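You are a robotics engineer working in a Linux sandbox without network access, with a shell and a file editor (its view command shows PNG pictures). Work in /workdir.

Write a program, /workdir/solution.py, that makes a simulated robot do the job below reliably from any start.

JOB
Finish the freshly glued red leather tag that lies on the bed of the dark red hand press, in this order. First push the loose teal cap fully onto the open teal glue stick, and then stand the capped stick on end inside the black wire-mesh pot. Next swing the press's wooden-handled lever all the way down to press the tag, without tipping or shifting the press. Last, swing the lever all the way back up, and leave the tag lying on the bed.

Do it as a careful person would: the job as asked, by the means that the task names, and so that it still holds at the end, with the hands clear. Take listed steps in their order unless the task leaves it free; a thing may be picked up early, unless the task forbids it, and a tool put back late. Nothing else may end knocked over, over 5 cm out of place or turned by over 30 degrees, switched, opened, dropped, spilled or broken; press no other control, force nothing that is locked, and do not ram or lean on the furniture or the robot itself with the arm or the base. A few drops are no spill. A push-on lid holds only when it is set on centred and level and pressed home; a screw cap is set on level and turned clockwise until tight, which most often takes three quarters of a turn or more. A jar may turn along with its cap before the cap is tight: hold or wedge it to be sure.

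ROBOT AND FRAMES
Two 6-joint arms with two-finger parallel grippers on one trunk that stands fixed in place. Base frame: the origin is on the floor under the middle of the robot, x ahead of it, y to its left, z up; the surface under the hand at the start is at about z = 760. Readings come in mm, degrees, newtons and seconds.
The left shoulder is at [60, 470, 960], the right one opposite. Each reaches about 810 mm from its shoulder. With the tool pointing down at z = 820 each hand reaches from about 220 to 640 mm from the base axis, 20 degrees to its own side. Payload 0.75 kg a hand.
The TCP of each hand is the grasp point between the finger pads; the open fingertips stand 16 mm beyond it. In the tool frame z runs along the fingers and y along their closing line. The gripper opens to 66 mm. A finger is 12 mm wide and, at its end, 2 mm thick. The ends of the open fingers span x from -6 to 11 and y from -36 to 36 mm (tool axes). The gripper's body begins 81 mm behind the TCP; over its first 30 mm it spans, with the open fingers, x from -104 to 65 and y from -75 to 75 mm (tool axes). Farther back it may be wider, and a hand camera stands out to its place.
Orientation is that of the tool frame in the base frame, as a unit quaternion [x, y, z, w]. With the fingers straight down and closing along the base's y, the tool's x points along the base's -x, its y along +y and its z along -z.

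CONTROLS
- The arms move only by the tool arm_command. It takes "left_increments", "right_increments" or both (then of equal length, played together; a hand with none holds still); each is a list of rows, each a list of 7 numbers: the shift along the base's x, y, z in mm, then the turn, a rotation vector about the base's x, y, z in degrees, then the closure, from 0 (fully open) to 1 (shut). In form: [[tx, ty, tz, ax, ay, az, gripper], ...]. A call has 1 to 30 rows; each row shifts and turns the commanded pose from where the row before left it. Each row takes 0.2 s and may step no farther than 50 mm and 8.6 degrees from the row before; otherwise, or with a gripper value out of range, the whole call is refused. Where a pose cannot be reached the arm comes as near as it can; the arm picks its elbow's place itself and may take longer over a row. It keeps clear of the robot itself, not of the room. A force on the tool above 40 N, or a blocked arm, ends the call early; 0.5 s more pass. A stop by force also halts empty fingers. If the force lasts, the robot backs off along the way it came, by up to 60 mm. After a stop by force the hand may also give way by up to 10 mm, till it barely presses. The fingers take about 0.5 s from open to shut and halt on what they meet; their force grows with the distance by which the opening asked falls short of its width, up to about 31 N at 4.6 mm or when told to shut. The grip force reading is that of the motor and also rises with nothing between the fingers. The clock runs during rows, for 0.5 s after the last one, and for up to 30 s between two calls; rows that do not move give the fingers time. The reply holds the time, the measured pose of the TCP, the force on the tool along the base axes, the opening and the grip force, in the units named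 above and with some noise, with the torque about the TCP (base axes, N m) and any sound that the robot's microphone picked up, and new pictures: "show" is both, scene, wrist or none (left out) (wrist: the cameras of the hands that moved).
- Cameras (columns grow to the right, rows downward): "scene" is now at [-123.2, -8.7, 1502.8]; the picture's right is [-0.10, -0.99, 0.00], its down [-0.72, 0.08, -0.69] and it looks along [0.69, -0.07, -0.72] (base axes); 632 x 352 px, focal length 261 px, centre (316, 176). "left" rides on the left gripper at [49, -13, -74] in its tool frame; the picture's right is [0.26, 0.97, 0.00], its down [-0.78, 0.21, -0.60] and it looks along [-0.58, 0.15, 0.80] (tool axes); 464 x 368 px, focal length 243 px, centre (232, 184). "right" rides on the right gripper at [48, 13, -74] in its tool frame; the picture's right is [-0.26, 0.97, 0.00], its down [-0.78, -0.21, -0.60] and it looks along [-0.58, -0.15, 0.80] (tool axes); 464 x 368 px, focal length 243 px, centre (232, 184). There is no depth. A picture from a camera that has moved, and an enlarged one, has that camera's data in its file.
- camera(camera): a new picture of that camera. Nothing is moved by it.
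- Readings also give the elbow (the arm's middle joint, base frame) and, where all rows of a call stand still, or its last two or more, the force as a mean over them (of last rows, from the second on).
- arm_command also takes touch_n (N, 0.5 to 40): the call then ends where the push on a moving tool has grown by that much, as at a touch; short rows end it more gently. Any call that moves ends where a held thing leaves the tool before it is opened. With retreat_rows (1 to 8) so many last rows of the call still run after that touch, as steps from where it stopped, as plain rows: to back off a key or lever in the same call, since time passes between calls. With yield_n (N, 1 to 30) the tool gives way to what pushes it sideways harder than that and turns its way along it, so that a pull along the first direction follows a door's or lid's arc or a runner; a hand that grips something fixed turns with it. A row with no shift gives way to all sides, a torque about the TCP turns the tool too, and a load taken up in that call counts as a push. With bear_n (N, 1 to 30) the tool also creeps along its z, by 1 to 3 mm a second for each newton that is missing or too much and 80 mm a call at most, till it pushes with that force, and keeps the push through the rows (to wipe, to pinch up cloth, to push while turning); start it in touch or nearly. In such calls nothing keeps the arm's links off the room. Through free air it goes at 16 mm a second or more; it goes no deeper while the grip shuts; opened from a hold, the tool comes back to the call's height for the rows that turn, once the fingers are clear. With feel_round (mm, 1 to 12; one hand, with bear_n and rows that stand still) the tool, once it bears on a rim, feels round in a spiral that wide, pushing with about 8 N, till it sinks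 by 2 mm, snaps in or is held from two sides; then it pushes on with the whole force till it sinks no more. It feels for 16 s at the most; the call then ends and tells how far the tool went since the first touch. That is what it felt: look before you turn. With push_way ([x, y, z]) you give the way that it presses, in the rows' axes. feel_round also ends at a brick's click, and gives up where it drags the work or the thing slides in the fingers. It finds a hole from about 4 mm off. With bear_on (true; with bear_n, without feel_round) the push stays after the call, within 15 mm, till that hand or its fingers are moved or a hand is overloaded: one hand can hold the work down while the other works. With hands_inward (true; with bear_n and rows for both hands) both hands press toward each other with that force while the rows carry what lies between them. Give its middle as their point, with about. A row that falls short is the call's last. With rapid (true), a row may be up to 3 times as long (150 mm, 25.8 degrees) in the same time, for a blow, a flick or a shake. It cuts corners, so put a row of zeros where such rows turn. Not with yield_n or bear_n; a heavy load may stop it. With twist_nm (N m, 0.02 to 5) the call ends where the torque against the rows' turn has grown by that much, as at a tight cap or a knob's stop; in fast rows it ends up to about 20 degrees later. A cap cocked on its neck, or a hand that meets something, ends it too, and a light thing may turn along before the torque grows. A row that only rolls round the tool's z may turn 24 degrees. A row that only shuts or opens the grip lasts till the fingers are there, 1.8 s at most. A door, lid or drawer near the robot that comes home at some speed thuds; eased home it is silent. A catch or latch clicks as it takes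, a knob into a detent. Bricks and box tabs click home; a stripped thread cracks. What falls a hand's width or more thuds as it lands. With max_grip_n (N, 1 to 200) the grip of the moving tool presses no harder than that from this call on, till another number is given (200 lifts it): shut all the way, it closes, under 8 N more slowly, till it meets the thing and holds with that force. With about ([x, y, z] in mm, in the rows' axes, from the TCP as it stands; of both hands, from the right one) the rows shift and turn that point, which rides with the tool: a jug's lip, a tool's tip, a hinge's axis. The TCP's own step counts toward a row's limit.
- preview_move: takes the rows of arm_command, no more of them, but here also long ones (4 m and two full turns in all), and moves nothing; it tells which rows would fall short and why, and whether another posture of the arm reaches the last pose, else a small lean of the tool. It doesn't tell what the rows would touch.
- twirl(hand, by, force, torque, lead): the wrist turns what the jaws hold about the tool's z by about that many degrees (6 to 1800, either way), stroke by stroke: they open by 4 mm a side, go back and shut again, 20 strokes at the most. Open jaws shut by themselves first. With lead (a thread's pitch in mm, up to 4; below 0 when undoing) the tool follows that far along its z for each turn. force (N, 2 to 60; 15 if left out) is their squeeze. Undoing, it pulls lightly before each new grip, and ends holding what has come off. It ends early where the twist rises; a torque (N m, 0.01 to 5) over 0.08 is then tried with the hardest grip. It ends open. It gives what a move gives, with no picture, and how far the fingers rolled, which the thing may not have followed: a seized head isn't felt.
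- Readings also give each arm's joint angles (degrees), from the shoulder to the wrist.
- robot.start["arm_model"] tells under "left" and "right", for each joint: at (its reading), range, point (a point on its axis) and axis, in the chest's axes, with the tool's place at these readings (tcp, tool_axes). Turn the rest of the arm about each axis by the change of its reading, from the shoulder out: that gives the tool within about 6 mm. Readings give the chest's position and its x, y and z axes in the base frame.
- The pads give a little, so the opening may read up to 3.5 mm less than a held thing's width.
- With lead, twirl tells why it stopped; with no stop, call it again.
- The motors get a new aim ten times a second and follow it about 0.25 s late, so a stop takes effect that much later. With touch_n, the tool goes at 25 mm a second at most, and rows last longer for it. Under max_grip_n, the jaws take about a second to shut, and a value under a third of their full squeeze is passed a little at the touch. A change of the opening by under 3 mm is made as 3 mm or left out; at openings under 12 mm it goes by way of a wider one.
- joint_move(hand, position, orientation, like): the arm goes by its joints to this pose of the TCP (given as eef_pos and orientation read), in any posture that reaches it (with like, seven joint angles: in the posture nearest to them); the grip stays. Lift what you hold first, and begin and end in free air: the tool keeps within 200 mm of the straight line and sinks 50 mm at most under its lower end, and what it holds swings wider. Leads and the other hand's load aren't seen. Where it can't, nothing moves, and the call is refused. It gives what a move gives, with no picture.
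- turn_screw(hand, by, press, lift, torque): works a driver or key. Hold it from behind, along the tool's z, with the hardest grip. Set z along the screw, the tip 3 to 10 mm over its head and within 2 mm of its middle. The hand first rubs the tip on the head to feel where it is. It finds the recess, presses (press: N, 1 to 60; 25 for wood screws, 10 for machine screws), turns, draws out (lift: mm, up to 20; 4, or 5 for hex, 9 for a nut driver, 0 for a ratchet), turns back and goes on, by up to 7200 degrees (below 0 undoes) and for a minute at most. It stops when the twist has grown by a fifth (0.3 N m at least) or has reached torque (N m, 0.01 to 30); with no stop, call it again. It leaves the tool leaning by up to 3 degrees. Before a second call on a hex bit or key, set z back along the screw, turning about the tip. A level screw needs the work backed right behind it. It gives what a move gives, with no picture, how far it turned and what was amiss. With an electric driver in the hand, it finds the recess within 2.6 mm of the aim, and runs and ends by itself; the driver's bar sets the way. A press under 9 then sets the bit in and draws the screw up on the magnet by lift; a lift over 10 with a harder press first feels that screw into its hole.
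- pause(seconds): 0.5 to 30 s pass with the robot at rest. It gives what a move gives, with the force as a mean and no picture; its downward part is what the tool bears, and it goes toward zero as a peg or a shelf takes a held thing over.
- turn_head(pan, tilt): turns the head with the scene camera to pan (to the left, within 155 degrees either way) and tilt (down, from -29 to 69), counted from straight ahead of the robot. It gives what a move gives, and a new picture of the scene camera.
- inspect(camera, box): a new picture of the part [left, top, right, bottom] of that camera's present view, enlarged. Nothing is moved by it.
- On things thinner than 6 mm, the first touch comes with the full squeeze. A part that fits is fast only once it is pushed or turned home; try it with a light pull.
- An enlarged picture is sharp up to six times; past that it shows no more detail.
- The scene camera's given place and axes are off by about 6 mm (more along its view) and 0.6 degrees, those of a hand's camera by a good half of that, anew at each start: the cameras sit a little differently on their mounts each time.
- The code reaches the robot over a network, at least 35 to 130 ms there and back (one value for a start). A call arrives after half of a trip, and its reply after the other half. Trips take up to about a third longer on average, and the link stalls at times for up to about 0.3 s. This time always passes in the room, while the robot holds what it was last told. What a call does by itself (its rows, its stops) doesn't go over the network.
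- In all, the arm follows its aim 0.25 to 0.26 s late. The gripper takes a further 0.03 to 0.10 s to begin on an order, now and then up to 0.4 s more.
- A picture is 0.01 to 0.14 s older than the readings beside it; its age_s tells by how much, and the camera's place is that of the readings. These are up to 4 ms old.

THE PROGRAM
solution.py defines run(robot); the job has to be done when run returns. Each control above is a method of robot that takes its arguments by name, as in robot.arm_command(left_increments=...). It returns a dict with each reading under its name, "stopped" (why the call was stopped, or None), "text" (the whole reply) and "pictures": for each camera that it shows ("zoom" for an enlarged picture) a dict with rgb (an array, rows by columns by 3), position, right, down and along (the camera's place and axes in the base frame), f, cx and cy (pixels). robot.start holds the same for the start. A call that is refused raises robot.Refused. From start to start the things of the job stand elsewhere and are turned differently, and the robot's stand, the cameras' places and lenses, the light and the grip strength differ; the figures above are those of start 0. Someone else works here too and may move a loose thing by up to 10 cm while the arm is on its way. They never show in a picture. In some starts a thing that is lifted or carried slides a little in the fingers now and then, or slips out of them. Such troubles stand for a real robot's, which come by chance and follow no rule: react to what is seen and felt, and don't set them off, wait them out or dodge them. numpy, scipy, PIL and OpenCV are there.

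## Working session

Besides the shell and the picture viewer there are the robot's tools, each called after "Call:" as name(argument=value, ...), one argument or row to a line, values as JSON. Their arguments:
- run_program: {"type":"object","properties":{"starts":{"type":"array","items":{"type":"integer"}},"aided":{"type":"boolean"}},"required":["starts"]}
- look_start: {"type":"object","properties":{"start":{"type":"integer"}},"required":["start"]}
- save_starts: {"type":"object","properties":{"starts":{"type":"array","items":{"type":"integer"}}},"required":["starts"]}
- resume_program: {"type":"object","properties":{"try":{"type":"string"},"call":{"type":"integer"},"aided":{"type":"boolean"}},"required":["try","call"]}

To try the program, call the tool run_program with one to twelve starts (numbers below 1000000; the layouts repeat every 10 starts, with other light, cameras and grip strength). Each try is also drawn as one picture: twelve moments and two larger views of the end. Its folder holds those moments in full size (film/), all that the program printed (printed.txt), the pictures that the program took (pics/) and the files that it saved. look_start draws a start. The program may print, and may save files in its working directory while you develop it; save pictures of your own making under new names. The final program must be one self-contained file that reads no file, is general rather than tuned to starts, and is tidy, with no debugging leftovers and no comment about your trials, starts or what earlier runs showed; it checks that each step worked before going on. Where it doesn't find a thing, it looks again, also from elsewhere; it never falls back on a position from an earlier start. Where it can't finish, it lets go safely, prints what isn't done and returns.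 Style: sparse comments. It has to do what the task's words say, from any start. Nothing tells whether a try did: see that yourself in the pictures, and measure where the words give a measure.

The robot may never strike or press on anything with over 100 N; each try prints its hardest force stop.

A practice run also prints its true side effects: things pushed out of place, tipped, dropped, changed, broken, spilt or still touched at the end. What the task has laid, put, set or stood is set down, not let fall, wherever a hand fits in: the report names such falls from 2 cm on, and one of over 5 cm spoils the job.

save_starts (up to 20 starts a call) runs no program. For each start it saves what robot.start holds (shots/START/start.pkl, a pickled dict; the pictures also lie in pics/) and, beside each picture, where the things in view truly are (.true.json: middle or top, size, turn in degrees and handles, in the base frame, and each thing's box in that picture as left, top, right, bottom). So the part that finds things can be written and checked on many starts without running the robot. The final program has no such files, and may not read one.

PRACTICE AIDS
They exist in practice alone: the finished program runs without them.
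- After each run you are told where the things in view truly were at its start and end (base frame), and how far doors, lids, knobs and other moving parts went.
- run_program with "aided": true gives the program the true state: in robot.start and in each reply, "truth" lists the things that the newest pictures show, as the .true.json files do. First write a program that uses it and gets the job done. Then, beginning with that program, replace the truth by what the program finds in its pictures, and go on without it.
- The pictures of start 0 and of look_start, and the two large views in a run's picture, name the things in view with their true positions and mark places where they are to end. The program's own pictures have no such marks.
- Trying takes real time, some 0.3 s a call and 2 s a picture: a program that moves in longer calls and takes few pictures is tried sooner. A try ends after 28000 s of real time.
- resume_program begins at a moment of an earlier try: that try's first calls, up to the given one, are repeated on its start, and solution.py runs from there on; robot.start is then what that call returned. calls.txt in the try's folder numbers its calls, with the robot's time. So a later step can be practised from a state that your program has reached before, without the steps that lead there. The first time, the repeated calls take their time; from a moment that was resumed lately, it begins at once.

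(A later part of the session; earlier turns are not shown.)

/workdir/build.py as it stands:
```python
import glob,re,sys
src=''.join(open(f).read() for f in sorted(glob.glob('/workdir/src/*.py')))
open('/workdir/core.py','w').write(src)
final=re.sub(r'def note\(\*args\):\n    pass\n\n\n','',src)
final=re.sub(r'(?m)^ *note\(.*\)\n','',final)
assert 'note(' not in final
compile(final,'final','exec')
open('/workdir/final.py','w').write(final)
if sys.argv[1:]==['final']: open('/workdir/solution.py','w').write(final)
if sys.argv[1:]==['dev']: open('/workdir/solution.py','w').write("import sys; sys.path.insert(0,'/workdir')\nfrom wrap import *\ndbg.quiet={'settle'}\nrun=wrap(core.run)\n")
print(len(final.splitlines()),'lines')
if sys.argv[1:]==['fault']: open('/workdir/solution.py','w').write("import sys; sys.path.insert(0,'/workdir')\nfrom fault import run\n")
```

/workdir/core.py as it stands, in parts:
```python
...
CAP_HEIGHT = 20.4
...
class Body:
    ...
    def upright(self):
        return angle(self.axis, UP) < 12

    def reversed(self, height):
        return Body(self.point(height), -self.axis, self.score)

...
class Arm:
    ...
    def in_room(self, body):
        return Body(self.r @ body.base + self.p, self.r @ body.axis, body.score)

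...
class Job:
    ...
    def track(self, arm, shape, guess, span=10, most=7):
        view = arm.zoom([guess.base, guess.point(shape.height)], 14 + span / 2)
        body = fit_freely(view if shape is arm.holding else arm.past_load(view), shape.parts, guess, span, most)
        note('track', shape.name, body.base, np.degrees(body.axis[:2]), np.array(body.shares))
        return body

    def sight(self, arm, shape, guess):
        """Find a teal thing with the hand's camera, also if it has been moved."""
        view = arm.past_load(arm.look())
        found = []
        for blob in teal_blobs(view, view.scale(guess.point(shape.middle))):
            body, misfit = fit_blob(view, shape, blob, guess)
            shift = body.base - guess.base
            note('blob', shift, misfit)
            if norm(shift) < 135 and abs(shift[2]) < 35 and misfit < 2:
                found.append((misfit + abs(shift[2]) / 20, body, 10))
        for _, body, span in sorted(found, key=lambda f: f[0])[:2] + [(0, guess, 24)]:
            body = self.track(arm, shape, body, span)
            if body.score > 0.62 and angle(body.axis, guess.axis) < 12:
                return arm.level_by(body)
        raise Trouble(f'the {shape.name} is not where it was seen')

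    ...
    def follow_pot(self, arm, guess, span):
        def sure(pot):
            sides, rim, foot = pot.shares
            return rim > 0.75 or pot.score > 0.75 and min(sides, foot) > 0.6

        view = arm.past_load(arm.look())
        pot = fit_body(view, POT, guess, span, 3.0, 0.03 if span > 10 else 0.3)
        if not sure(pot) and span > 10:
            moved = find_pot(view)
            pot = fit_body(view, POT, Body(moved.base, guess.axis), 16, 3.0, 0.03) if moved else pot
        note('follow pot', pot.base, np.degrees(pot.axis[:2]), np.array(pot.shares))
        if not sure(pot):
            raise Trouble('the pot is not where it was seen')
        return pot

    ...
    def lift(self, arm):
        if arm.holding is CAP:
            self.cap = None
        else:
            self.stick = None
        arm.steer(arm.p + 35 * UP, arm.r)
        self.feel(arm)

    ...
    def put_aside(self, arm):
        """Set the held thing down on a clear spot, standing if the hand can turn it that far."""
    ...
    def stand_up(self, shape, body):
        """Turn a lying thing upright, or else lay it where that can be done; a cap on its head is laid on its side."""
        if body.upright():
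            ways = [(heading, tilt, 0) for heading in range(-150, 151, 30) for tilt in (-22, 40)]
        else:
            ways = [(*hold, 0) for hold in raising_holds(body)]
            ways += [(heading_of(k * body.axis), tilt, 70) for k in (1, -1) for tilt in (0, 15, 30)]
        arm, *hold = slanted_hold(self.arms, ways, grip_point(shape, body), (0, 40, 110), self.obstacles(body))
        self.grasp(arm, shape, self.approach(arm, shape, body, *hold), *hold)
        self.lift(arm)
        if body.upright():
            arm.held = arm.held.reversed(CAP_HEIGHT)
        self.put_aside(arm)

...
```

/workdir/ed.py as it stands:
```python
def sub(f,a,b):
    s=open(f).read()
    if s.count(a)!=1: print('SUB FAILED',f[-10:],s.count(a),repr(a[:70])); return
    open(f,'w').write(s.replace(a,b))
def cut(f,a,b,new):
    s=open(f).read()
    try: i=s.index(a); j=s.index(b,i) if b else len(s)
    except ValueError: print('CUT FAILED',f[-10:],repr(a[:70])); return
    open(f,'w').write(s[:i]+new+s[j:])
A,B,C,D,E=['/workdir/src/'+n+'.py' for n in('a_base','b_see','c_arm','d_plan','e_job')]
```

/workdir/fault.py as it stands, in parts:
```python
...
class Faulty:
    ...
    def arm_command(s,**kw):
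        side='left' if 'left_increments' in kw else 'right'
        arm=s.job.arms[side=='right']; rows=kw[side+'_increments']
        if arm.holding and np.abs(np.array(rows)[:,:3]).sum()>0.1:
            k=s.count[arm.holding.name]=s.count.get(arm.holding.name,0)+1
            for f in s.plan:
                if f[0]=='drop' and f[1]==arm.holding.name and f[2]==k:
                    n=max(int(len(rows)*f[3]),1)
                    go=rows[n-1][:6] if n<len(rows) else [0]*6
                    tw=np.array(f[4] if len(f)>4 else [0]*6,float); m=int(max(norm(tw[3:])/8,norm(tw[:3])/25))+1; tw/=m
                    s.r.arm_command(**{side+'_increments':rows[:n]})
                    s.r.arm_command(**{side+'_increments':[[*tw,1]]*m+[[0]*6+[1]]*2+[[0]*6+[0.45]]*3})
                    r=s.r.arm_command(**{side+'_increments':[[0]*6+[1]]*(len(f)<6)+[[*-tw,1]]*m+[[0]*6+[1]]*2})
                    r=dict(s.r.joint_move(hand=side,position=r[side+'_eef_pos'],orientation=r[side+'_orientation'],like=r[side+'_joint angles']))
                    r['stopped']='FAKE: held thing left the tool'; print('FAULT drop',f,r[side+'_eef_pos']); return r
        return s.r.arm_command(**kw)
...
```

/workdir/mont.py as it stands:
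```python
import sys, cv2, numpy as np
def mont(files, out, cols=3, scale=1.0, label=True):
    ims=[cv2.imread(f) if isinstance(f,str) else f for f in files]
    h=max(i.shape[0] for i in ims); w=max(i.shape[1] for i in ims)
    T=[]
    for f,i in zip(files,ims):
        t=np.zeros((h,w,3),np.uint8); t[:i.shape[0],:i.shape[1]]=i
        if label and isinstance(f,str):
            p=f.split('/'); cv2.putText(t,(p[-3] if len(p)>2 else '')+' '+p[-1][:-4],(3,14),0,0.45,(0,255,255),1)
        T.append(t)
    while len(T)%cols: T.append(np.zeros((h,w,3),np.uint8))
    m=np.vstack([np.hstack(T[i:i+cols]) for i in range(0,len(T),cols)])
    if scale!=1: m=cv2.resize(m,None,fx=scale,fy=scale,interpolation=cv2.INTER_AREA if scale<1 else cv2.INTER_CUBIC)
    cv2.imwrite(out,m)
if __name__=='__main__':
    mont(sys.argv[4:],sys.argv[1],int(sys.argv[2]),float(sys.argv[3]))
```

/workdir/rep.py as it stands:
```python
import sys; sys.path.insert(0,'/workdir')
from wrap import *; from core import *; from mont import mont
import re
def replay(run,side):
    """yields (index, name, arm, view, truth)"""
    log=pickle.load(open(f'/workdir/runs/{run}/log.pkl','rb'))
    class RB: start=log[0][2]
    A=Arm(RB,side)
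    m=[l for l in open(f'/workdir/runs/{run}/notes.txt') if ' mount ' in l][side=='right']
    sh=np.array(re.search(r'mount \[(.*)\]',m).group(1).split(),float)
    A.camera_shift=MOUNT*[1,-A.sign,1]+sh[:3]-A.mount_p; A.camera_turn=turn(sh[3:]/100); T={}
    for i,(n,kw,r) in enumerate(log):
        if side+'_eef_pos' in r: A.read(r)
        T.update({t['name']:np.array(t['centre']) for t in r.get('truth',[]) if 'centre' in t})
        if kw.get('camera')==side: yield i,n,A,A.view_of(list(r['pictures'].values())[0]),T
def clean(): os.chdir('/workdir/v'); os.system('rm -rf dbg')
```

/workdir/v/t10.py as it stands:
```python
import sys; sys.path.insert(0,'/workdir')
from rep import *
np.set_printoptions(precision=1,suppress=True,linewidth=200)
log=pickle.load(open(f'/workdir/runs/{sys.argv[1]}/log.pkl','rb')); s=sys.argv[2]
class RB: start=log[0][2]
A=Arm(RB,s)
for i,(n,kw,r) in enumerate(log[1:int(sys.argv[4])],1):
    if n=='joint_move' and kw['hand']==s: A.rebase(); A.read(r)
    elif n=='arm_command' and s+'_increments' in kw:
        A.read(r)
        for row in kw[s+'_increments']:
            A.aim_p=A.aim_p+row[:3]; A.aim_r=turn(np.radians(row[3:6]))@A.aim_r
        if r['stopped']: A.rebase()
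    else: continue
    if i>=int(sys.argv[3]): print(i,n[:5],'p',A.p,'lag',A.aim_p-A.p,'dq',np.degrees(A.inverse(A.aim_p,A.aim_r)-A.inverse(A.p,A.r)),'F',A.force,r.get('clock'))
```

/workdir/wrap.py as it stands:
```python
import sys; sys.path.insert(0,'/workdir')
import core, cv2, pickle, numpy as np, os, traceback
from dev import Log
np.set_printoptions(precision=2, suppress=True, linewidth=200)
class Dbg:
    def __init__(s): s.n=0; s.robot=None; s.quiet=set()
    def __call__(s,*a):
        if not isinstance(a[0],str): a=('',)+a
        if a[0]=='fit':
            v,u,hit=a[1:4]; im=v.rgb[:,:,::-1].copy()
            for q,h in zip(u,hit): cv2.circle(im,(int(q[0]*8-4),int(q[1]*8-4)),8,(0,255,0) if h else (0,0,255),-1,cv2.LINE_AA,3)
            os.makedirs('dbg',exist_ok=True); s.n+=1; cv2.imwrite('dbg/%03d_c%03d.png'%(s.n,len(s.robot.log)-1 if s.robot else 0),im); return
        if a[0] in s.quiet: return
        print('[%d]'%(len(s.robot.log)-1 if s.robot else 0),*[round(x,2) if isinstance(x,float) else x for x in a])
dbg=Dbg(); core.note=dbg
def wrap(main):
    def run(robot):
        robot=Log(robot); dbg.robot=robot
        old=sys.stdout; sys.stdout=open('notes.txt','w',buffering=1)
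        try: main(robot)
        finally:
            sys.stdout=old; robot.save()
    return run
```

View /workdir/v/a.png

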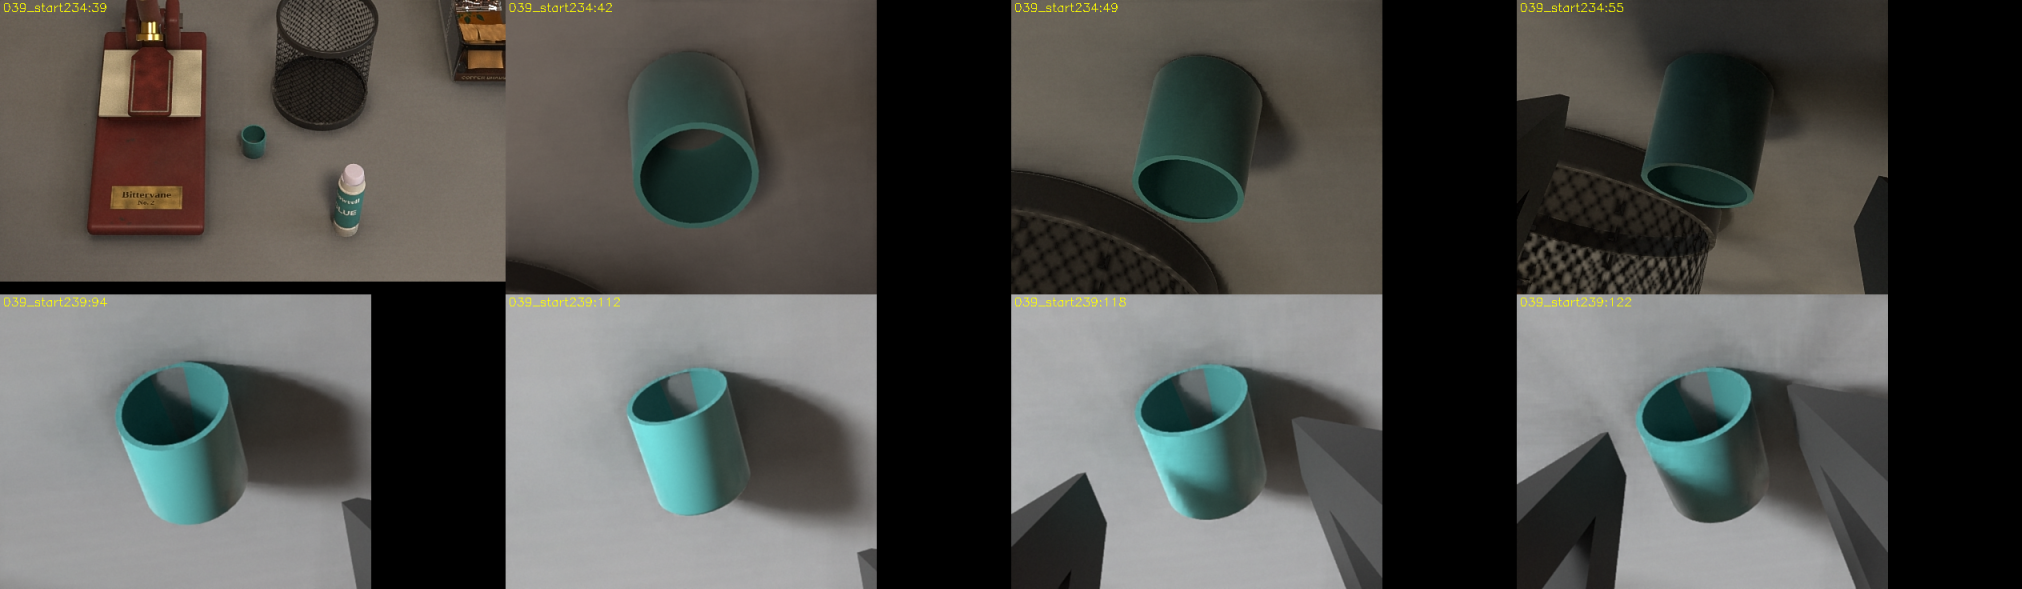

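```bash
cd /workdir && grep -v "twist\|route\|blob" runs/039_start230/notes.txt | grep -n "aside" -B8 -A12 | cut -c1-200; python3 v/t10.py 039_start230 right 103 112;  python3 v/t10.py 039_start237 right 140 146; grep -v "twist\|route\|blob" runs/039_start215/notes.txt | grep -n "pot is not" -B12 | cut -c1-200
```

```text
57-[98] track capped stick [427.55 -65.08 764.81] [16.57 54.83] [0.97 1.   0.93 0.   0.62 0.72 0.44]
58-[98] grasp 20 [ 0.99 -1.81 21.09]
59-[103] track capped stick [428.18 -65.08 765.2 ] [16.65 54.8 ] [0.97 1.   0.79 0.   0.5  0.   0.44]
60-[103] grasp 0 [-2.29 -0.48  0.2 ]
61-[105] track capped stick [428.47 -65.01 765.04] [16.56 54.84] [0.97 1.   0.79 0.   0.42 0.   0.44]
62-[105] grasp 0 [-0.31 -0.14  0.14]
63-[106] gap 19.3
64-[108] track capped stick [427.17 -65.69 792.  ] [16.04 55.  ] [0.97 1.   0.   0.   0.42 0.94 0.87]
65:[108] aside [320. -70. 760.] 30 30.11 10.25
66-[110] stopped stopped in row 6 (right hand): the held thing left the tool; the commanded pose is now the measured one
67-Trouble: the right arm was stopped.
68-[114] press [550.23 103.71 754.37] [0.37 0.48 0.02] 47.97 0.87 1.0 1.0
69-[114] pot [556.43 -25.53 768.81] [1.   1.   0.94]
70-[115] identify [('capped stick', 0.96, 1), ('capped stick', 0.37, 0), ('capped stick', 0.3, 0)]
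71-[115] survey capped stick None [385.58 -37.22 760.  ] [565.31 -25.92 760.  ] [545.11 102.92 760.  ]
72-[115] hold right 40 33.06
73-[118] track capped stick [407.72 -48.29 761.18] [-1.9 -0.3] [0.9  1.   0.86 0.75 1.   1.   1.  ]
74-[120] track capped stick [403.9  -46.76 759.08] [-0.1 -0.1] [0.9  1.   0.86 0.83 1.   1.   0.94]
75-[120] grasp 50 [-2.75  0.4  51.88]
76-[123] track capped stick [403.3  -45.71 758.93] [0.04 0.02] [0.95 1.   0.86 0.42 0.96 1.   1.  ]
77-[123] grasp 20 [-0.59  1.22 18.62]
104 arm_c p [447.7  -0.5 776.3] lag [ 2.6  6.6 11. ] dq [ 0.2 -0.6 -0.8  0.5 -0.1 -0.2] F [-5.4 -5.2  2.5] 116.2
106 arm_c p [447.7   0.  776.3] lag [ 2.6  6.1 11. ] dq [ 0.1 -0.6 -0.6  0.5 -0.2 -0.2] F [-6.8 -8.5  2.9] 118.3
107 arm_c p [446.3  -1.4 803.1] lag [ 7.5  8.3 38.3] dq [ 0.  -3.2 -0.6 -0.1 -0.1  0.4] F [-1.7 -0.7 -9.8] 120.1
109 arm_c p [451.5   2.9 913.5] lag [ 2.3  4.  37.9] dq [ 0.1 -3.1 -0.6 -0.1 -0.2  0.4] F [-1.2 -0.2 -9.8] 124.2
110 arm_c p [362.7 -47.8 943.1] lag [0. 0. 0.] dq [0. 0. 0. 0. 0. 0.] F [-1.5 -2.6 -1.2] 126.4
111 arm_c p [363.7 -47.5 996.8] lag [-0.3 -1.7 17.2] dq [-0.  -1.9  0.  -0.2 -0.   0.1] F [ 0.   0.2 -9.2] 128.8
140 arm_c p [ 395.6 -178.1  778.8] lag [1.3 0.8 7.5] dq [-0.5 -1.4  0.4  0.1 -0.9 -0.2] F [ 6.1  8.3 -9.7] 159.6
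141 arm_c p [ 395.6 -177.8  779.3] lag [2.4 2.5 8.2] dq [-0.4 -1.3 -0.   0.5 -1.  -0.3] F [ 3.8  3.1 -8.3] 160.4
143 arm_c p [ 395.5 -177.2  779.9] lag [2.5 1.9 7.6] dq [-0.5 -1.3  0.   0.4 -1.1 -0.2] F [ 3.1  3.2 -4.1] 162.6
144 arm_c p [ 395.5 -177.3  814.1] lag [0. 0. 0.] dq [0. 0. 0. 0. 0. 0.] F [ 0.6  1.8 -2. ] 165.2
145 arm_c p [ 394.6 -179.3  871.3] lag [ 2.5  4.2 12. ] dq [ 0.1 -1.2 -0.8  1.   0.3 -0.7] F [-0.5 -1.5 -8.6] 167.6
83-[144] track capped stick [ 455.36 -180.95  756.77] [-0.21  0.01] [0.9  1.   0.86 1.   1.   1.   0.89]
84-[144] grasp 0 [-2.47  0.18 -0.55]
85-[147] track capped stick [ 454.98 -180.98  756.89] [0.04 0.06] [0.88 1.   0.86 1.   1.   1.   0.94]
86-[147] grasp 0 [-0.76  0.09 -0.14]
87-[148] gap 19.4
88-[150] track capped stick [ 456.6  -181.42  789.5 ] [-0.14  0.37] [0.93 1.   0.86 1.   0.91 1.   0.94]
89-[152] track capped stick [362.01  -5.56 888.76] [-0.59 -0.11] [1.   1.   0.86 1.   0.55 1.   1.  ]
90-[153] follow pot [533.38  -0.38 750.65] [ 1.4  -0.45] [1. 1. 1.]
91-[157] track capped stick [520.69 -17.41 862.28] [0.27 0.28] [0.95 1.   0.86 1.   0.9  0.39 1.  ]
92-[158] follow pot [530.54   4.18 758.21] [ 2.65 -0.97] [0.33 0.8  0.  ]
93-[161] track capped stick [539.5    6.27 866.36] [ 0.08 -0.02] [0.95 1.   0.86 1.   0.9  0.39 1.  ]
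94-[162] follow pot [523.88   2.81 767.39] [ 2.66 -0.97] [0.   0.75 0.  ]
95:Trouble: the pot is not where it was seen.
```

```bash
cd /workdir && ls runs/039_start215/dbg | grep "c153\|c158\|c162"; python3 mont.py v/a.png 3 1.3 runs/039_start215/dbg/*c153.png runs/039_start215/dbg/*c158.png runs/039_start215/dbg/*c162.png; python3 v/t10.py 039_start215 right 150 164; grep -h "follow pot" runs/03[5-9]*/notes.txt | awk '{print $(NF-2),$(NF-1),$NF}' | sort | uniq -c | sort -k2 | head -50
```

```text
064_c153.png
066_c158.png
068_c162.png
151 arm_c p [356.7 -10.2 975.7] lag [-2.8  2.3 -5.8] dq [ 0.3  0.6 -0.1  0.4 -0.   0.2] F [ -7.2 -12.9  -1.6] 188.7
154 arm_c p [515.4 -22.8 969.7] lag [ 0.4  0.8 -4.4] dq [ 0.1  0.7 -0.5 -0.4  0.3  0.5] F [-16.9 -16.8  -4.7] 191.7
155 arm_c p [517.2 -22.9 953.9] lag [-0.8  2.2 -4.7] dq [ 0.2  0.5 -0.1 -0.1 -0.2  0.2] F [-12.4 -12.1  -0.6] 193.1
156 arm_c p [516.2 -21.2 949.4] lag [-3.3  1.1 16.8] dq [ 0.3 -2.1  1.1 -0.1 -0.8  0.1] F [18.2 17.6  1.6] 194.0
159 arm_c p [531.4  -1.  953.5] lag [-0.7  3.3 -2.6] dq [ 0.3  0.5 -0.4 -0.3 -0.2  0.4] F [-17.6 -17.1  -1.9] 196.1
160 arm_c p [535.2   2.2 953.2] lag [-1.1  1.1 -3.8] dq [ 0.2  0.3  0.  -0.2 -0.   0.2] F [-19.6 -19.4  -4.4] 196.9
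163 arm_c p [535.1   1.9 964.1] lag [-1.1  0.5  1. ] dq [ 0.  -0.3  0.5  0.2 -0.3 -0.3] F [-19.1 -18.2  -6. ] 198.6
      1 0.75 0. ]
      2 0.78 0. ]
      2 0.79 0. ]
      1 0.8 0. ]
      1 0.84 0. ]
      1 0.86 0. ]
      2 0.87 0. ]
      1 0.88 0. ]
      1 0.89 0. ]
      1 0.91 0. ]
      1 0.93 0. ]
      2 0.95 0. ]
      3 0.96 0. ]
      2 0.97 0. ]
     28 1. 0. ]
      5 1. 1. ]
      1 1.04 0. ]
     32 [0. 1. 0.]
      1 [0.85 0.95 0.94]
      2 [0.85 1. 0.88]
      1 [0.9 0.94 0.75]
      1 [0.9 1. 0.82]
      1 [0.9 1. 0.94]
      1 [0.95 1. 0.88]
      3 [0.95 1. 0.94]
      1 [1. 1. 0.81]
      1 [1. 1. 0.88]
      4 [1. 1. 1.]
```

View /workdir/v/a.png

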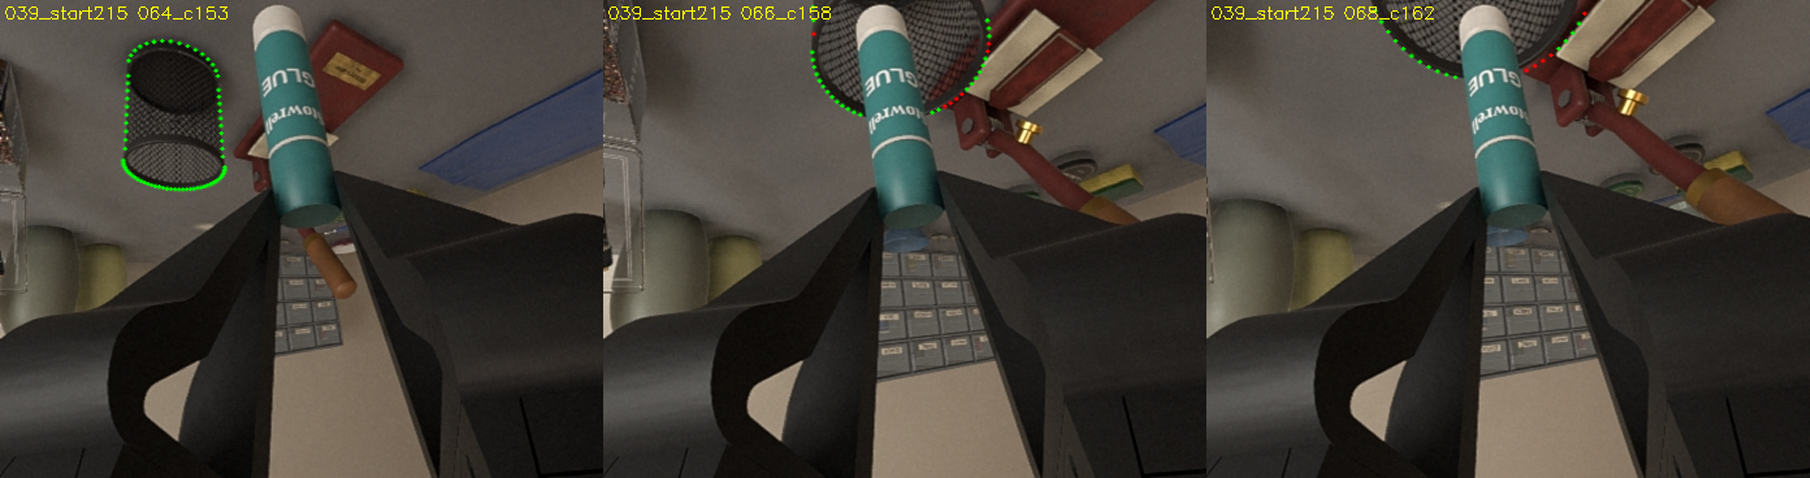

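```bash
cd /workdir && for d in runs/03[5-9]*; do echo "$(basename $d) $(grep 'follow pot' $d/notes.txt | sed -E 's/.*follow pot \[ *([-0-9.]+) +([-0-9.]+) +([-0-9.]+) *\].*\[ *([0-9.]+) +([0-9.]+) +([0-9.]+) *\]/\1 \2 \3 \5/' | awk '{printf "(%.0f %.0f %.0f|%.2f) ",$1,$2,$3,$4}')"; done
```

```text
035_start1 (523 -77 760|1.00) (523 -76 761|1.00) (524 -76 761|1.00) (524 -76 760|1.00) (525 -76 759|1.00) 
035_start103 (588 -85 763|1.00) (587 -88 762|1.00) (587 -89 762|1.00) (587 -88 762|1.00) (587 -88 761|1.00) 
035_start104 (512 -102 762|1.00) (509 -101 761|1.00) (509 -101 761|1.00) (510 -101 760|1.00) (510 -100 759|0.78) 
035_start105 (528 3 763|1.00) (531 10 764|0.79) (532 10 765|0.95) (533 13 764|0.93) (533 9 764|0.96) 
035_start106 (503 -14 760|1.00) (506 -7 764|0.79) (505 -5 764|1.00) (506 -6 764|0.78) (507 -6 763|0.86) 
035_start107 (647 148 762|1.00) (647 153 762|1.00) (648 153 762|1.00) (648 153 762|1.00) (648 153 761|1.00) 
036_start200 (571 -53 746|1.00) (554 -43 750|1.00) (554 -42 753|1.00) (557 -38 751|1.00) (561 -35 751|0.97) 
036_start203 (589 -85 762|1.00) (588 -89 761|1.00) (589 -89 761|1.00) (588 -89 761|1.00) (588 -88 760|1.00) 
036_start208 (450 -46 761|1.00) (451 -48 764|1.00) (452 -48 764|1.00) (452 -48 764|1.00) (453 -47 763|0.89) 
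037_start210 
037_start213 (589 -84 763|1.00) (588 -88 762|1.00) (589 -89 762|1.00) (588 -88 761|1.00) (589 -88 760|0.96) 
037_start215 
037_start218 (455 -44 756|1.00) (455 -47 758|1.00) (455 -47 758|1.00) (456 -47 758|1.00) (458 -47 757|0.87) 
038_start210 (576 -42 760|1.00) (573 -35 755|1.00) (572 -34 756|1.00) (572 -33 754|1.00) (571 -32 753|1.00) 
038_start215 
038_start220 (577 -42 760|1.00) (576 -36 755|1.04) (576 -34 756|1.00) (575 -34 755|1.00) (574 -32 754|1.00) 
038_start221 (524 -78 759|1.00) (525 -75 760|1.00) (525 -75 761|1.00) (525 -75 760|1.00) (526 -75 759|1.00) 
038_start223 (590 -85 763|0.95) (588 -89 761|1.00) (589 -89 761|1.00) (589 -89 760|1.00) (589 -89 760|1.00) 
038_start226 (504 -9 758|0.94) (504 -4 763|1.00) (504 -3 763|1.00) (505 -4 762|0.88) (507 -4 762|0.96) 
039_start215 (533 -0 751|1.00) (531 4 758|0.80) (524 3 767|0.75) (529 1 764|1.00) (531 9 765|1.00) (531 10 765|1.00) (532 10 765|0.84) (532 9 764|0.95) 
039_start230 (568 -44 749|1.00) (562 -36 753|1.00) (561 -35 755|1.00) (563 -33 753|1.00) (565 -32 753|1.00) 
039_start231 (522 -80 769|1.00) (528 -78 763|0.91) (532 -78 758|1.00) (525 -75 764|0.87) (524 -76 764|0.97) 
039_start234 
039_start237 (647 147 761|1.00) (647 152 762|1.00) (647 153 762|1.00) (648 153 762|1.00) (648 153 761|1.00) 
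039_start239 
```

```bash
cd /workdir && grep -h "blob\|track cap\|Trouble" runs/039_start234/notes.txt | sed -n 10,36p | cut -c1-150; grep -h "blob\|track cap\|Trouble" runs/039_start239/notes.txt | sed -n 12,40p | cut -c1-150; echo; grep -h blob runs/03[5-9]*/notes.txt | sed -E 's/.*\[ *([-0-9.]+) +([-0-9.]+) +([-0-9.]+) *\] ([0-9.]+)/\1 \2 \3 \4/' | awk '{d=sqrt($1*$1+$2*$2); k=(d<135 && $3<35 && $3>-35)?"in":"out"; printf "%s %.1f\n",k,$4}' | sort | uniq -c | head -50
```

```text
Trouble: the right arm was stopped.
[41] blob [ 14.81 -14.93  -1.56] 0.51
[41] blob [-68.83 -77.12  34.17] 0.81
[42] track cap [451.9  -48.62 765.03] [-0.66  2.42] [0.54 0.72 0.5  0.61]
[43] track cap [ 377.57 -119.2   777.43] [-0.3   1.19] [1.   0.06 1.   0.22]
[44] track cap [452.03 -48.73 764.78] [-0.57  2.46] [0.54 0.78 0.61 0.61]
[48] blob [16.16 -2.75 -3.74] 0.61
[48] blob [-92.28 -28.98  50.98] 1.25
[49] track cap [449.92 -32.84 761.88] [-0.61 -0.46] [0.54 0.83 0.56 0.72]
[51] track cap [450.24 -34.35 760.97] [-0.98  2.21] [0.25 0.83 0.44 0.78]
[53] track cap [450.34 -33.06 759.67] [ 0.14 -0.29] [0.25 0.83 0.33 0.83]
[54] blob [ 8.91 -4.88 -1.54] 1.25
[55] track cap [450.54 -33.15 759.61] [ 0.13 -0.31] [0.29 0.83 0.28 0.78]
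[56] track cap [450.28 -32.98 759.76] [-0.05 -0.26] [0.29 1.   0.28 0.94]
Trouble: the cap is not where it was seen.
[64] blob [ 8.91 -9.31  4.38] 0.44
[65] track cap [450.59 -43.48 764.31] [ 0.06 -0.02] [0.5  0.72 0.44 0.61]
[66] track cap [450.68 -43.5  764.14] [ 0.06 -0.09] [0.54 0.83 0.61 0.61]
[70] blob [12.91  0.8  -6.9 ] 0.62
[70] blob [-94.27 -25.64  49.01] 1.27
[71] track cap [447.2  -29.54 758.53] [ 0.79 -2.07] [0.5  0.89 0.5  0.72]
[74] track cap [450.21 -34.12 760.72] [-0.06  0.02] [0.5  0.83 0.39 0.78]
[78] track cap [450.49 -34.65 760.37] [-0.63  1.83] [0.29 0.89 0.28 0.78]
[79] blob [ 3.79 -2.5  -0.57] 1.0
[80] track cap [450.48 -34.56 760.43] [ 0.05 -0.06] [0.5  0.89 0.22 0.78]
[81] track cap [450.34 -34.19 760.67] [-0.65  1.89] [0.29 0.94 0.22 0.94]
Trouble: the cap is not where it was seen.
[93] blob [  1.89 -12.35   3.72] 0.55
[94] track cap [460.68 -17.04 770.63] [-56.29 -10.53] [0.54 0.44 0.67 0.78]
[95] track cap [460.68 -17.05 770.57] [-56.27 -10.64] [0.54 0.56 0.61 0.78]
Trouble: the cap is not where it was seen.
[106] blob [ -0.97 -12.09   5.83] 0.58
[107] track cap [460.57 -17.08 770.52] [-56.28 -10.55] [0.54 0.5  0.61 0.72]
[108] track cap [460.84 -17.1  770.32] [-56.28 -10.54] [0.54 0.56 0.67 0.78]
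[111] blob [ 0.22 -9.02  8.28] 0.39
[112] track cap [438.47 -20.02 770.72] [56.14 11.19] [0.5  0.89 1.   0.67]
[115] track cap [438.09 -18.84 769.07] [56.1  11.27] [0.5  0.67 1.   0.67]
[118] track cap [437.81 -18.44 768.23] [56.   11.54] [0.54 0.67 1.   0.72]
[122] track cap [437.64 -17.9  768.02] [55.96 11.81] [0.29 0.   1.   0.67]
[123] blob [-1.98  1.12  0.29] 0.69
[124] track cap [437.69 -17.91 767.97] [55.97 11.71] [0.25 0.   1.   0.78]
[125] track cap [437.66 -17.96 767.85] [55.96 11.73] [0.25 0.06 1.   0.78]
Trouble: the cap is not where it was seen.
[136] blob [ -0.56 -12.48   5.91] 0.59
[137] track cap [460.84 -17.14 770.68] [-56.27 -10.63] [0.54 0.44 0.67 0.72]
[138] track cap [460.88 -17.11 770.75] [-56.27 -10.63] [0.54 0.61 0.61 0.72]
Trouble: the cap is not where it was seen.
[149] blob [ -2.64 -12.71   7.26] 0.6
[150] track cap [460.62 -17.09 770.6 ] [-56.26 -10.69] [0.54 0.5  0.61 0.72]
[151] track cap [460.69 -17.06 770.49] [-56.27 -10.6 ] [0.54 0.56 0.61 0.78]
Trouble: the cap is not where it was seen.

     13 in 0.1
     55 in 0.2
     11 in 0.3
     10 in 0.4
      5 in 0.5
     12 in 0.6
      2 in 0.7
      1 in 0.8
      3 in 1.0
      2 in 1.2
      1 in 1.9
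      1 in 3.0
      1 in 5.3
      1 out 0.5
      9 out 0.6
      3 out 0.7
      1 out 0.8
      2 out 1.0
      1 out 1.1
      1 out 1.2
      2 out 1.3
      1 out 1.8
      1 out 1.9
      1 out 11.0
      1 out 16.0
      3 out 2.2
      1 out 2.4
      1 out 3.0
      1 out 3.2
      1 out 3.4
      1 out 4.2
      1 out 5.3
```

```bash
cd /workdir && cat > v/e3.py <<'E'
from ed import *
sub(E,"""        for _, body, span in sorted(found, key=lambda f: f[0])[:2] + [(0, guess, 24)]:
            body = self.track(arm, shape, body, span)
            if body.score > 0.62 and""","""        for doubt, body, span in sorted(found, key=lambda f: f[0])[:2] + [(2, guess, 24)]:
            body = self.track(arm, shape, body, span)
            if body.score > (0.42 if doubt < 1.5 else 0.62) and""")
sub(E,"return rim > 0.75 or pot.score","return rim > (0.75 if span > 15 else 0.55) or pot.score")
sub(E,"0.03 if span > 10 else 0.3)","0.03 if span > 10 else np.array([0.3, 0.3, 0.6]))")
sub(E,"""        self.lift(arm)
        if body.upright():
            arm.held = arm.held.reversed(CAP_HEIGHT)
        self.put_aside(arm)""","""        if body.upright():
            arm.held = arm.held.reversed(CAP_HEIGHT)
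        self.lift(arm)
        self.put_aside(arm)""")
sub('/workdir/fault.py',"""                if f[0]=='drop' and f[1]==arm.holding.name and f[2]==k:
""","""                h=arm.in_room(arm.held).base[2]-760 if f[0]=='drop' else 0
                if f[0]=='drop' and f[1]==arm.holding.name and (f[2]==k or k>3 and h<-f[2]):
                    f[2]=0
""")
E
python3 v/e3.py && python3 build.py fault && cat > v/faults.json <<'E'
{"234":[["drop","cap",3,1.0,[0,0,0,0,0,0]]],
 "239":[["drop","cap",5,1.0,[0,0,0,0,0,0]]],
 "240":[["drop","cap",-85,0.0,[0,0,0,0,0,0]]],
 "241":[["drop","cap",-73,0.0,[0,0,0,0,0,0]]],
 "242":[["drop","capped stick",-115,0.0,[0,0,0,0,0,0]]],
 "248":[["drop","capped stick",-80,0.0,[0,0,0,0,0,0]]]
}
E
```

```text
1488 lines
```

Call:
run_program(
  starts=[234,239,240,241,242,248],
)

```text
start 234: the program ran to its end; ended at 358 s after 324 calls; force stops 0; side effects: none; picture: runs/040_start234/film.png
truly, at the start (base frame, mm): glue stick middle [372.0, -107.0, 797.0], turned -122.0 degrees; tool pot middle [509.0, -94.0, 809.0], turned 0.0 degrees; press lever middle [491.0, 50.0, 902.0], turned to -48.0 degrees (shut -48.0, open 1.0); glue cap middle [430.0, -200.0, 770.0], turned -90.0 degrees; torn envelope middle [547.0, -240.0, 782.0], turned -90.0 degrees; purple gem jar middle [542.0, -297.0, 782.0], turned -90.0 degrees; brad box middle [549.0, -238.0, 767.0], turned -90.0 degrees; topaz gem jar middle [562.0, -297.0, 782.0], turned -90.0 degrees; amber gem jar middle [582.0, -297.0, 782.0], turned -90.0 degrees; red leather blank middle [498.0, 50.0, 791.0], turned -90.0 degrees; ribbon slide middle [557.0, -352.0, 763.0], turned -90.0 degrees; mauve gem jar middle [602.0, -297.0, 782.0], turned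 -90.0 degrees; embossing press middle [467.0, 50.0, 792.0], turned -90.0 degrees; gold star snap box middle [557.0, -405.0, 773.0], turned -91.0 degrees; bead organiser middle [601.0, -350.0, 787.0], turned -90.0 degrees; rose gem jar middle [622.0, -297.0, 782.0], turned -90.0 degrees
truly, at the end (base frame, mm): glue stick middle [520.0, -85.0, 801.0], turned -134.0 degrees; tool pot middle [509.0, -94.0, 809.0], turned 0.0 degrees; press lever middle [491.0, 50.0, 902.0], turned to -48.0 degrees (shut -48.0, open 1.0); microfibre cloth middle [387.0, 433.0, 763.0], its own corners [[265.0, 559.0, 763.0], [260.0, 320.0, 764.0], [502.0, 313.0, 763.0], [506.0, 552.0, 763.0]], 100% lying open; purple gem jar middle [542.0, -297.0, 782.0], turned -90.0 degrees; torn envelope middle [547.0, -240.0, 782.0], turned -90.0 degrees; glue cap middle [520.0, -85.0, 833.0], turned -108.0 degrees; topaz gem jar middle [562.0, -297.0, 782.0], turned -90.0 degrees; gold star snap box middle [557.0, -405.0, 773.0], turned -91.0 degrees; ribbon slide middle [557.0, -352.0, 763.0], turned -90.0 degrees; brad box middle [549.0, -238.0, 767.0], turned -90.0 degrees
truly, parts that move: press lever turns from -48 (shut) to 1 (open) degrees: -48 at the start, -48 to -5.7 on the way, -48 at the end; teal setter grip slides from 0 (shut) to 40 (open) mm: -0 at the start, -0 to -0 on the way, -0 at the end; organiser lid turns from 0 (shut) to 144 (open) degrees: 144.1 at the start, 144.1 to 144.1 on the way, 144.1 at the end; red setter grip slides from 0 (shut) to 40 (open) mm: -0 at the start, -0 to -0 on the way, -0 at the end

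start 239: the program ran to its end; ended at 115 s after 85 calls; force stops 0; side effects: none; picture: runs/040_start239/film.png
truly, at the start (base frame, mm): glue stick middle [417.0, -35.0, 797.0], turned 123.0 degrees; tool pot middle [582.0, -33.0, 809.0], turned -3.0 degrees; press lever middle [491.0, 100.0, 902.0], turned to -48.0 degrees (shut -48.0, open 1.0); red leather blank middle [498.0, 100.0, 791.0], turned -90.0 degrees; embossing press middle [467.0, 100.0, 792.0], turned -90.0 degrees; glue cap middle [430.0, -150.0, 770.0], turned -90.0 degrees; torn envelope middle [547.0, -190.0, 782.0], turned -90.0 degrees; purple gem jar middle [542.0, -247.0, 782.0], turned -90.0 degrees
truly, at the end (base frame, mm): glue stick middle [417.0, -35.0, 797.0], turned 123.0 degrees; tool pot middle [582.0, -33.0, 809.0], turned -3.0 degrees; press lever middle [491.0, 100.0, 902.0], turned to -48.0 degrees (shut -48.0, open 1.0); microfibre cloth middle [387.0, 483.0, 763.0], its own corners [[265.0, 609.0, 763.0], [260.0, 370.0, 764.0], [502.0, 363.0, 763.0], [506.0, 602.0, 763.0]], 100% lying open; eyelet pot lid middle [549.0, -411.0, 788.0], turned -90.0 degrees; purple gem jar middle [542.0, -247.0, 782.0], turned -90.0 degrees; glue cap middle [400.0, 60.0, 785.0], turned -163.0 degrees; gold star snap box middle [557.0, -355.0, 773.0], turned -91.0 degrees; ribbon slide middle [557.0, -302.0, 763.0], turned -90.0 degrees; topaz gem jar middle [562.0, -247.0, 782.0], turned -90.0 degrees; torn envelope middle [547.0, -190.0, 782.0], turned -90.0 degrees
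truly, parts that move: press lever turns from -48 (shut) to 1 (open) degrees: -48 at the start, -48 to -48 on the way, -48 at the end

start 240: the program ran to its end; ended at 300 s after 253 calls; force stops 0; side effects: glue stick/cap is still touched; picture: runs/040_start240/film.png
truly, at the start (base frame, mm): glue stick middle [470.0, -64.0, 797.0], turned 147.0 degrees; tool pot middle [571.0, -29.0, 809.0], turned 40.0 degrees; press lever middle [491.0, 100.0, 902.0], turned to -48.0 degrees (shut -48.0, open 1.0); glue cap middle [430.0, -150.0, 770.0], turned -90.0 degrees; red leather blank middle [498.0, 100.0, 791.0], turned -90.0 degrees; embossing press middle [467.0, 100.0, 792.0], turned -90.0 degrees; torn envelope middle [547.0, -190.0, 782.0], turned -90.0 degrees; purple gem jar middle [542.0, -247.0, 782.0], turned -90.0 degrees
truly, at the end (base frame, mm): glue stick middle [470.0, -64.0, 797.0], turned 147.0 degrees; tool pot middle [571.0, -29.0, 809.0], turned 40.0 degrees; press lever middle [491.0, 100.0, 902.0], turned to -48.0 degrees (shut -48.0, open 1.0); glue cap middle [392.0, -238.0, 771.0], turned 158.0 degrees; bead organiser middle [601.0, -300.0, 787.0], turned -90.0 degrees; seed bead bag middle [634.0, -188.0, 788.0], turned -90.0 degrees; bronze flower snap box middle [633.0, -355.0, 773.0], turned -90.0 degrees; dark bead bag middle [664.0, -244.0, 784.0], turned -90.0 degrees; black star snap box middle [663.0, -355.0, 790.0], turned -90.0 degrees; red eyelet setter middle [724.0, -191.0, 842.0], turned -90.0 degrees; yellow eyelet setter middle [715.0, -338.0, 840.0], turned -90.0 degrees; embossing press middle [467.0, 100.0, 792.0], turned -90.0 degrees; red leather blank middle [498.0, 100.0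, 791.0], turned -90.0 degrees; teal eyelet setter middle [743.0, -226.0, 858.0], turned 99.0 degrees; organiser lid middle [751.0, -301.0, 854.0], turned to 144.1 degrees (shut 0.0, open 144.0); microfibre cloth middle [387.0, 483.0, 763.0], its own corners [[265.0, 609.0, 763.0], [260.0, 370.0, 764.0], [502.0, 363.0, 763.0], [506.0, 602.0, 763.0]], 100% lying open
truly, parts that move: press lever turns from -48 (shut) to 1 (open) degrees: -48 at the start, -48 to -48 on the way, -48 at the end; organiser lid turns from 0 (shut) to 144 (open) degrees: 144.1 at the start, 144.1 to 144.1 on the way, 144.1 at the end

start 241: the program ran to its end; ended at 186 s after 156 calls; force stops 0; side effects: none; picture: runs/040_start241/film.png
truly, at the start (base frame, mm): glue stick middle [336.0, -11.0, 797.0], turned -54.0 degrees; tool pot middle [524.0, -69.0, 809.0], turned -160.0 degrees; press lever middle [491.0, 100.0, 902.0], turned to -48.0 degrees (shut -48.0, open 1.0); glue cap middle [430.0, -150.0, 770.0], turned -90.0 degrees; red leather blank middle [498.0, 100.0, 791.0], turned -90.0 degrees; embossing press middle [467.0, 100.0, 792.0], turned -90.0 degrees; torn envelope middle [547.0, -190.0, 782.0], turned -90.0 degrees; purple gem jar middle [542.0, -247.0, 782.0], turned -90.0 degrees
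truly, at the end (base frame, mm): glue stick middle [534.0, -59.0, 801.0], turned -73.0 degrees; tool pot middle [524.0, -69.0, 809.0], turned -160.0 degrees; press lever middle [491.0, 100.0, 902.0], turned to -48.0 degrees (shut -48.0, open 1.0); microfibre cloth middle [387.0, 483.0, 763.0], its own corners [[265.0, 609.0, 763.0], [260.0, 370.0, 764.0], [502.0, 363.0, 763.0], [506.0, 601.0, 763.0]], 100% lying open; purple gem jar middle [542.0, -247.0, 782.0], turned -90.0 degrees; gold star snap box middle [557.0, -355.0, 773.0], turned -91.0 degrees; ribbon slide middle [557.0, -302.0, 763.0], turned -90.0 degrees
truly, parts that move: press lever turns from -48 (shut) to 1 (open) degrees: -48 at the start, -48 to 0.3 on the way, -48 at the end; organiser lid turns from 0 (shut) to 144 (open) degrees: 144.1 at the start, 144.1 to 144.1 on the way, 144.1 at the end; teal setter grip slides from 0 (shut) to 40 (open) mm: -0 at the start, -0 to -0 on the way, -0 at the end; red setter grip slides from 0 (shut) to 40 (open) mm: -0 at the start, -0 to -0 on the way, -0 at the end

start 242: the program ran to its end; ended at 222 s after 220 calls; force stops 0; side effects: none; picture: runs/040_start242/film.png
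truly, at the start (base frame, mm): glue stick middle [478.0, -99.0, 797.0], turned -105.0 degrees; tool pot middle [566.0, -23.0, 809.0], turned -150.0 degrees; press lever middle [491.0, 100.0, 902.0], turned to -48.0 degrees (shut -48.0, open 1.0); glue cap middle [430.0, -150.0, 770.0], turned -90.0 degrees; red leather blank middle [498.0, 100.0, 791.0], turned -90.0 degrees; embossing press middle [467.0, 100.0, 792.0], turned -90.0 degrees; torn envelope middle [547.0, -190.0, 782.0], turned -90.0 degrees; purple gem jar middle [542.0, -247.0, 782.0], turned -90.0 degrees; topaz gem jar middle [562.0, -247.0, 782.0], turned -90.0 degrees
truly, at the end (base frame, mm): tool pot middle [566.0, -23.0, 809.0], turned -150.0 degrees; press lever middle [491.0, 100.0, 902.0], turned to -48.0 degrees (shut -48.0, open 1.0); microfibre cloth middle [387.0, 483.0, 763.0], its own corners [[265.0, 609.0, 763.0], [260.0, 370.0, 764.0], [502.0, 363.0, 763.0], [506.0, 601.0, 763.0]], 100% lying open; eyelet pot lid middle [549.0, -411.0, 788.0], turned -90.0 degrees; purple gem jar middle [542.0, -247.0, 782.0], turned -90.0 degrees; gold star snap box middle [557.0, -355.0, 773.0], turned -91.0 degrees; ribbon slide middle [557.0, -302.0, 763.0], turned -90.0 degrees; topaz gem jar middle [562.0, -247.0, 782.0], turned -90.0 degrees
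truly, parts that move: press lever turns from -48 (shut) to 1 (open) degrees: -48 at the start, -48 to -48 on the way, -48 at the end; teal setter grip slides from 0 (shut) to 40 (open) mm: -0 at the start, -0 to -0 on the way, -0 at the end; organiser lid turns from 0 (shut) to 144 (open) degrees: 144.1 at the start, 144.1 to 144.1 on the way, 144.1 at the end

start 248: the program ran to its end; ended at 165 s after 124 calls; force stops 0; side effects: none; picture: runs/040_start248/film.png
truly, at the start (base frame, mm): glue stick middle [353.0, -113.0, 797.0], turned 70.0 degrees; tool pot middle [454.0, -46.0, 809.0], turned 67.0 degrees; press lever middle [491.0, 100.0, 902.0], turned to -48.0 degrees (shut -48.0, open 1.0); glue cap middle [430.0, -150.0, 770.0], turned -90.0 degrees; red leather blank middle [498.0, 100.0, 791.0], turned -90.0 degrees; embossing press middle [467.0, 100.0, 792.0], turned -90.0 degrees; torn envelope middle [547.0, -190.0, 782.0], turned -90.0 degrees; purple gem jar middle [542.0, -247.0, 782.0], turned -90.0 degrees; topaz gem jar middle [562.0, -247.0, 782.0], turned -90.0 degrees
truly, at the end (base frame, mm): glue stick middle [454.0, -45.0, 801.0], turned 66.0 degrees; tool pot middle [454.0, -46.0, 809.0], turned 67.0 degrees; press lever middle [491.0, 100.0, 902.0], turned to -48.0 degrees (shut -48.0, open 1.0); microfibre cloth middle [387.0, 483.0, 763.0], its own corners [[265.0, 609.0, 763.0], [260.0, 370.0, 764.0], [502.0, 363.0, 763.0], [506.0, 602.0, 763.0]], 100% lying open; glue cap middle [454.0, -45.0, 833.0], turned -82.0 degrees; purple gem jar middle [542.0, -247.0, 782.0], turned -90.0 degrees; gold star snap box middle [557.0, -355.0, 773.0], turned -91.0 degrees; ribbon slide middle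 [557.0, -302.0, 763.0], turned -90.0 degrees; topaz gem jar middle [562.0, -247.0, 782.0], turned -90.0 degrees; torn envelope middle [547.0, -190.0, 782.0], turned -90.0 degrees
truly, parts that move: press lever turns from -48 (shut) to 1 (open) degrees: -48 at the start, -48 to 0.3 on the way, -48 at the end; teal setter grip slides from 0 (shut) to 40 (open) mm: -0 at the start, -0 to -0 on the way, -0 at the end
```

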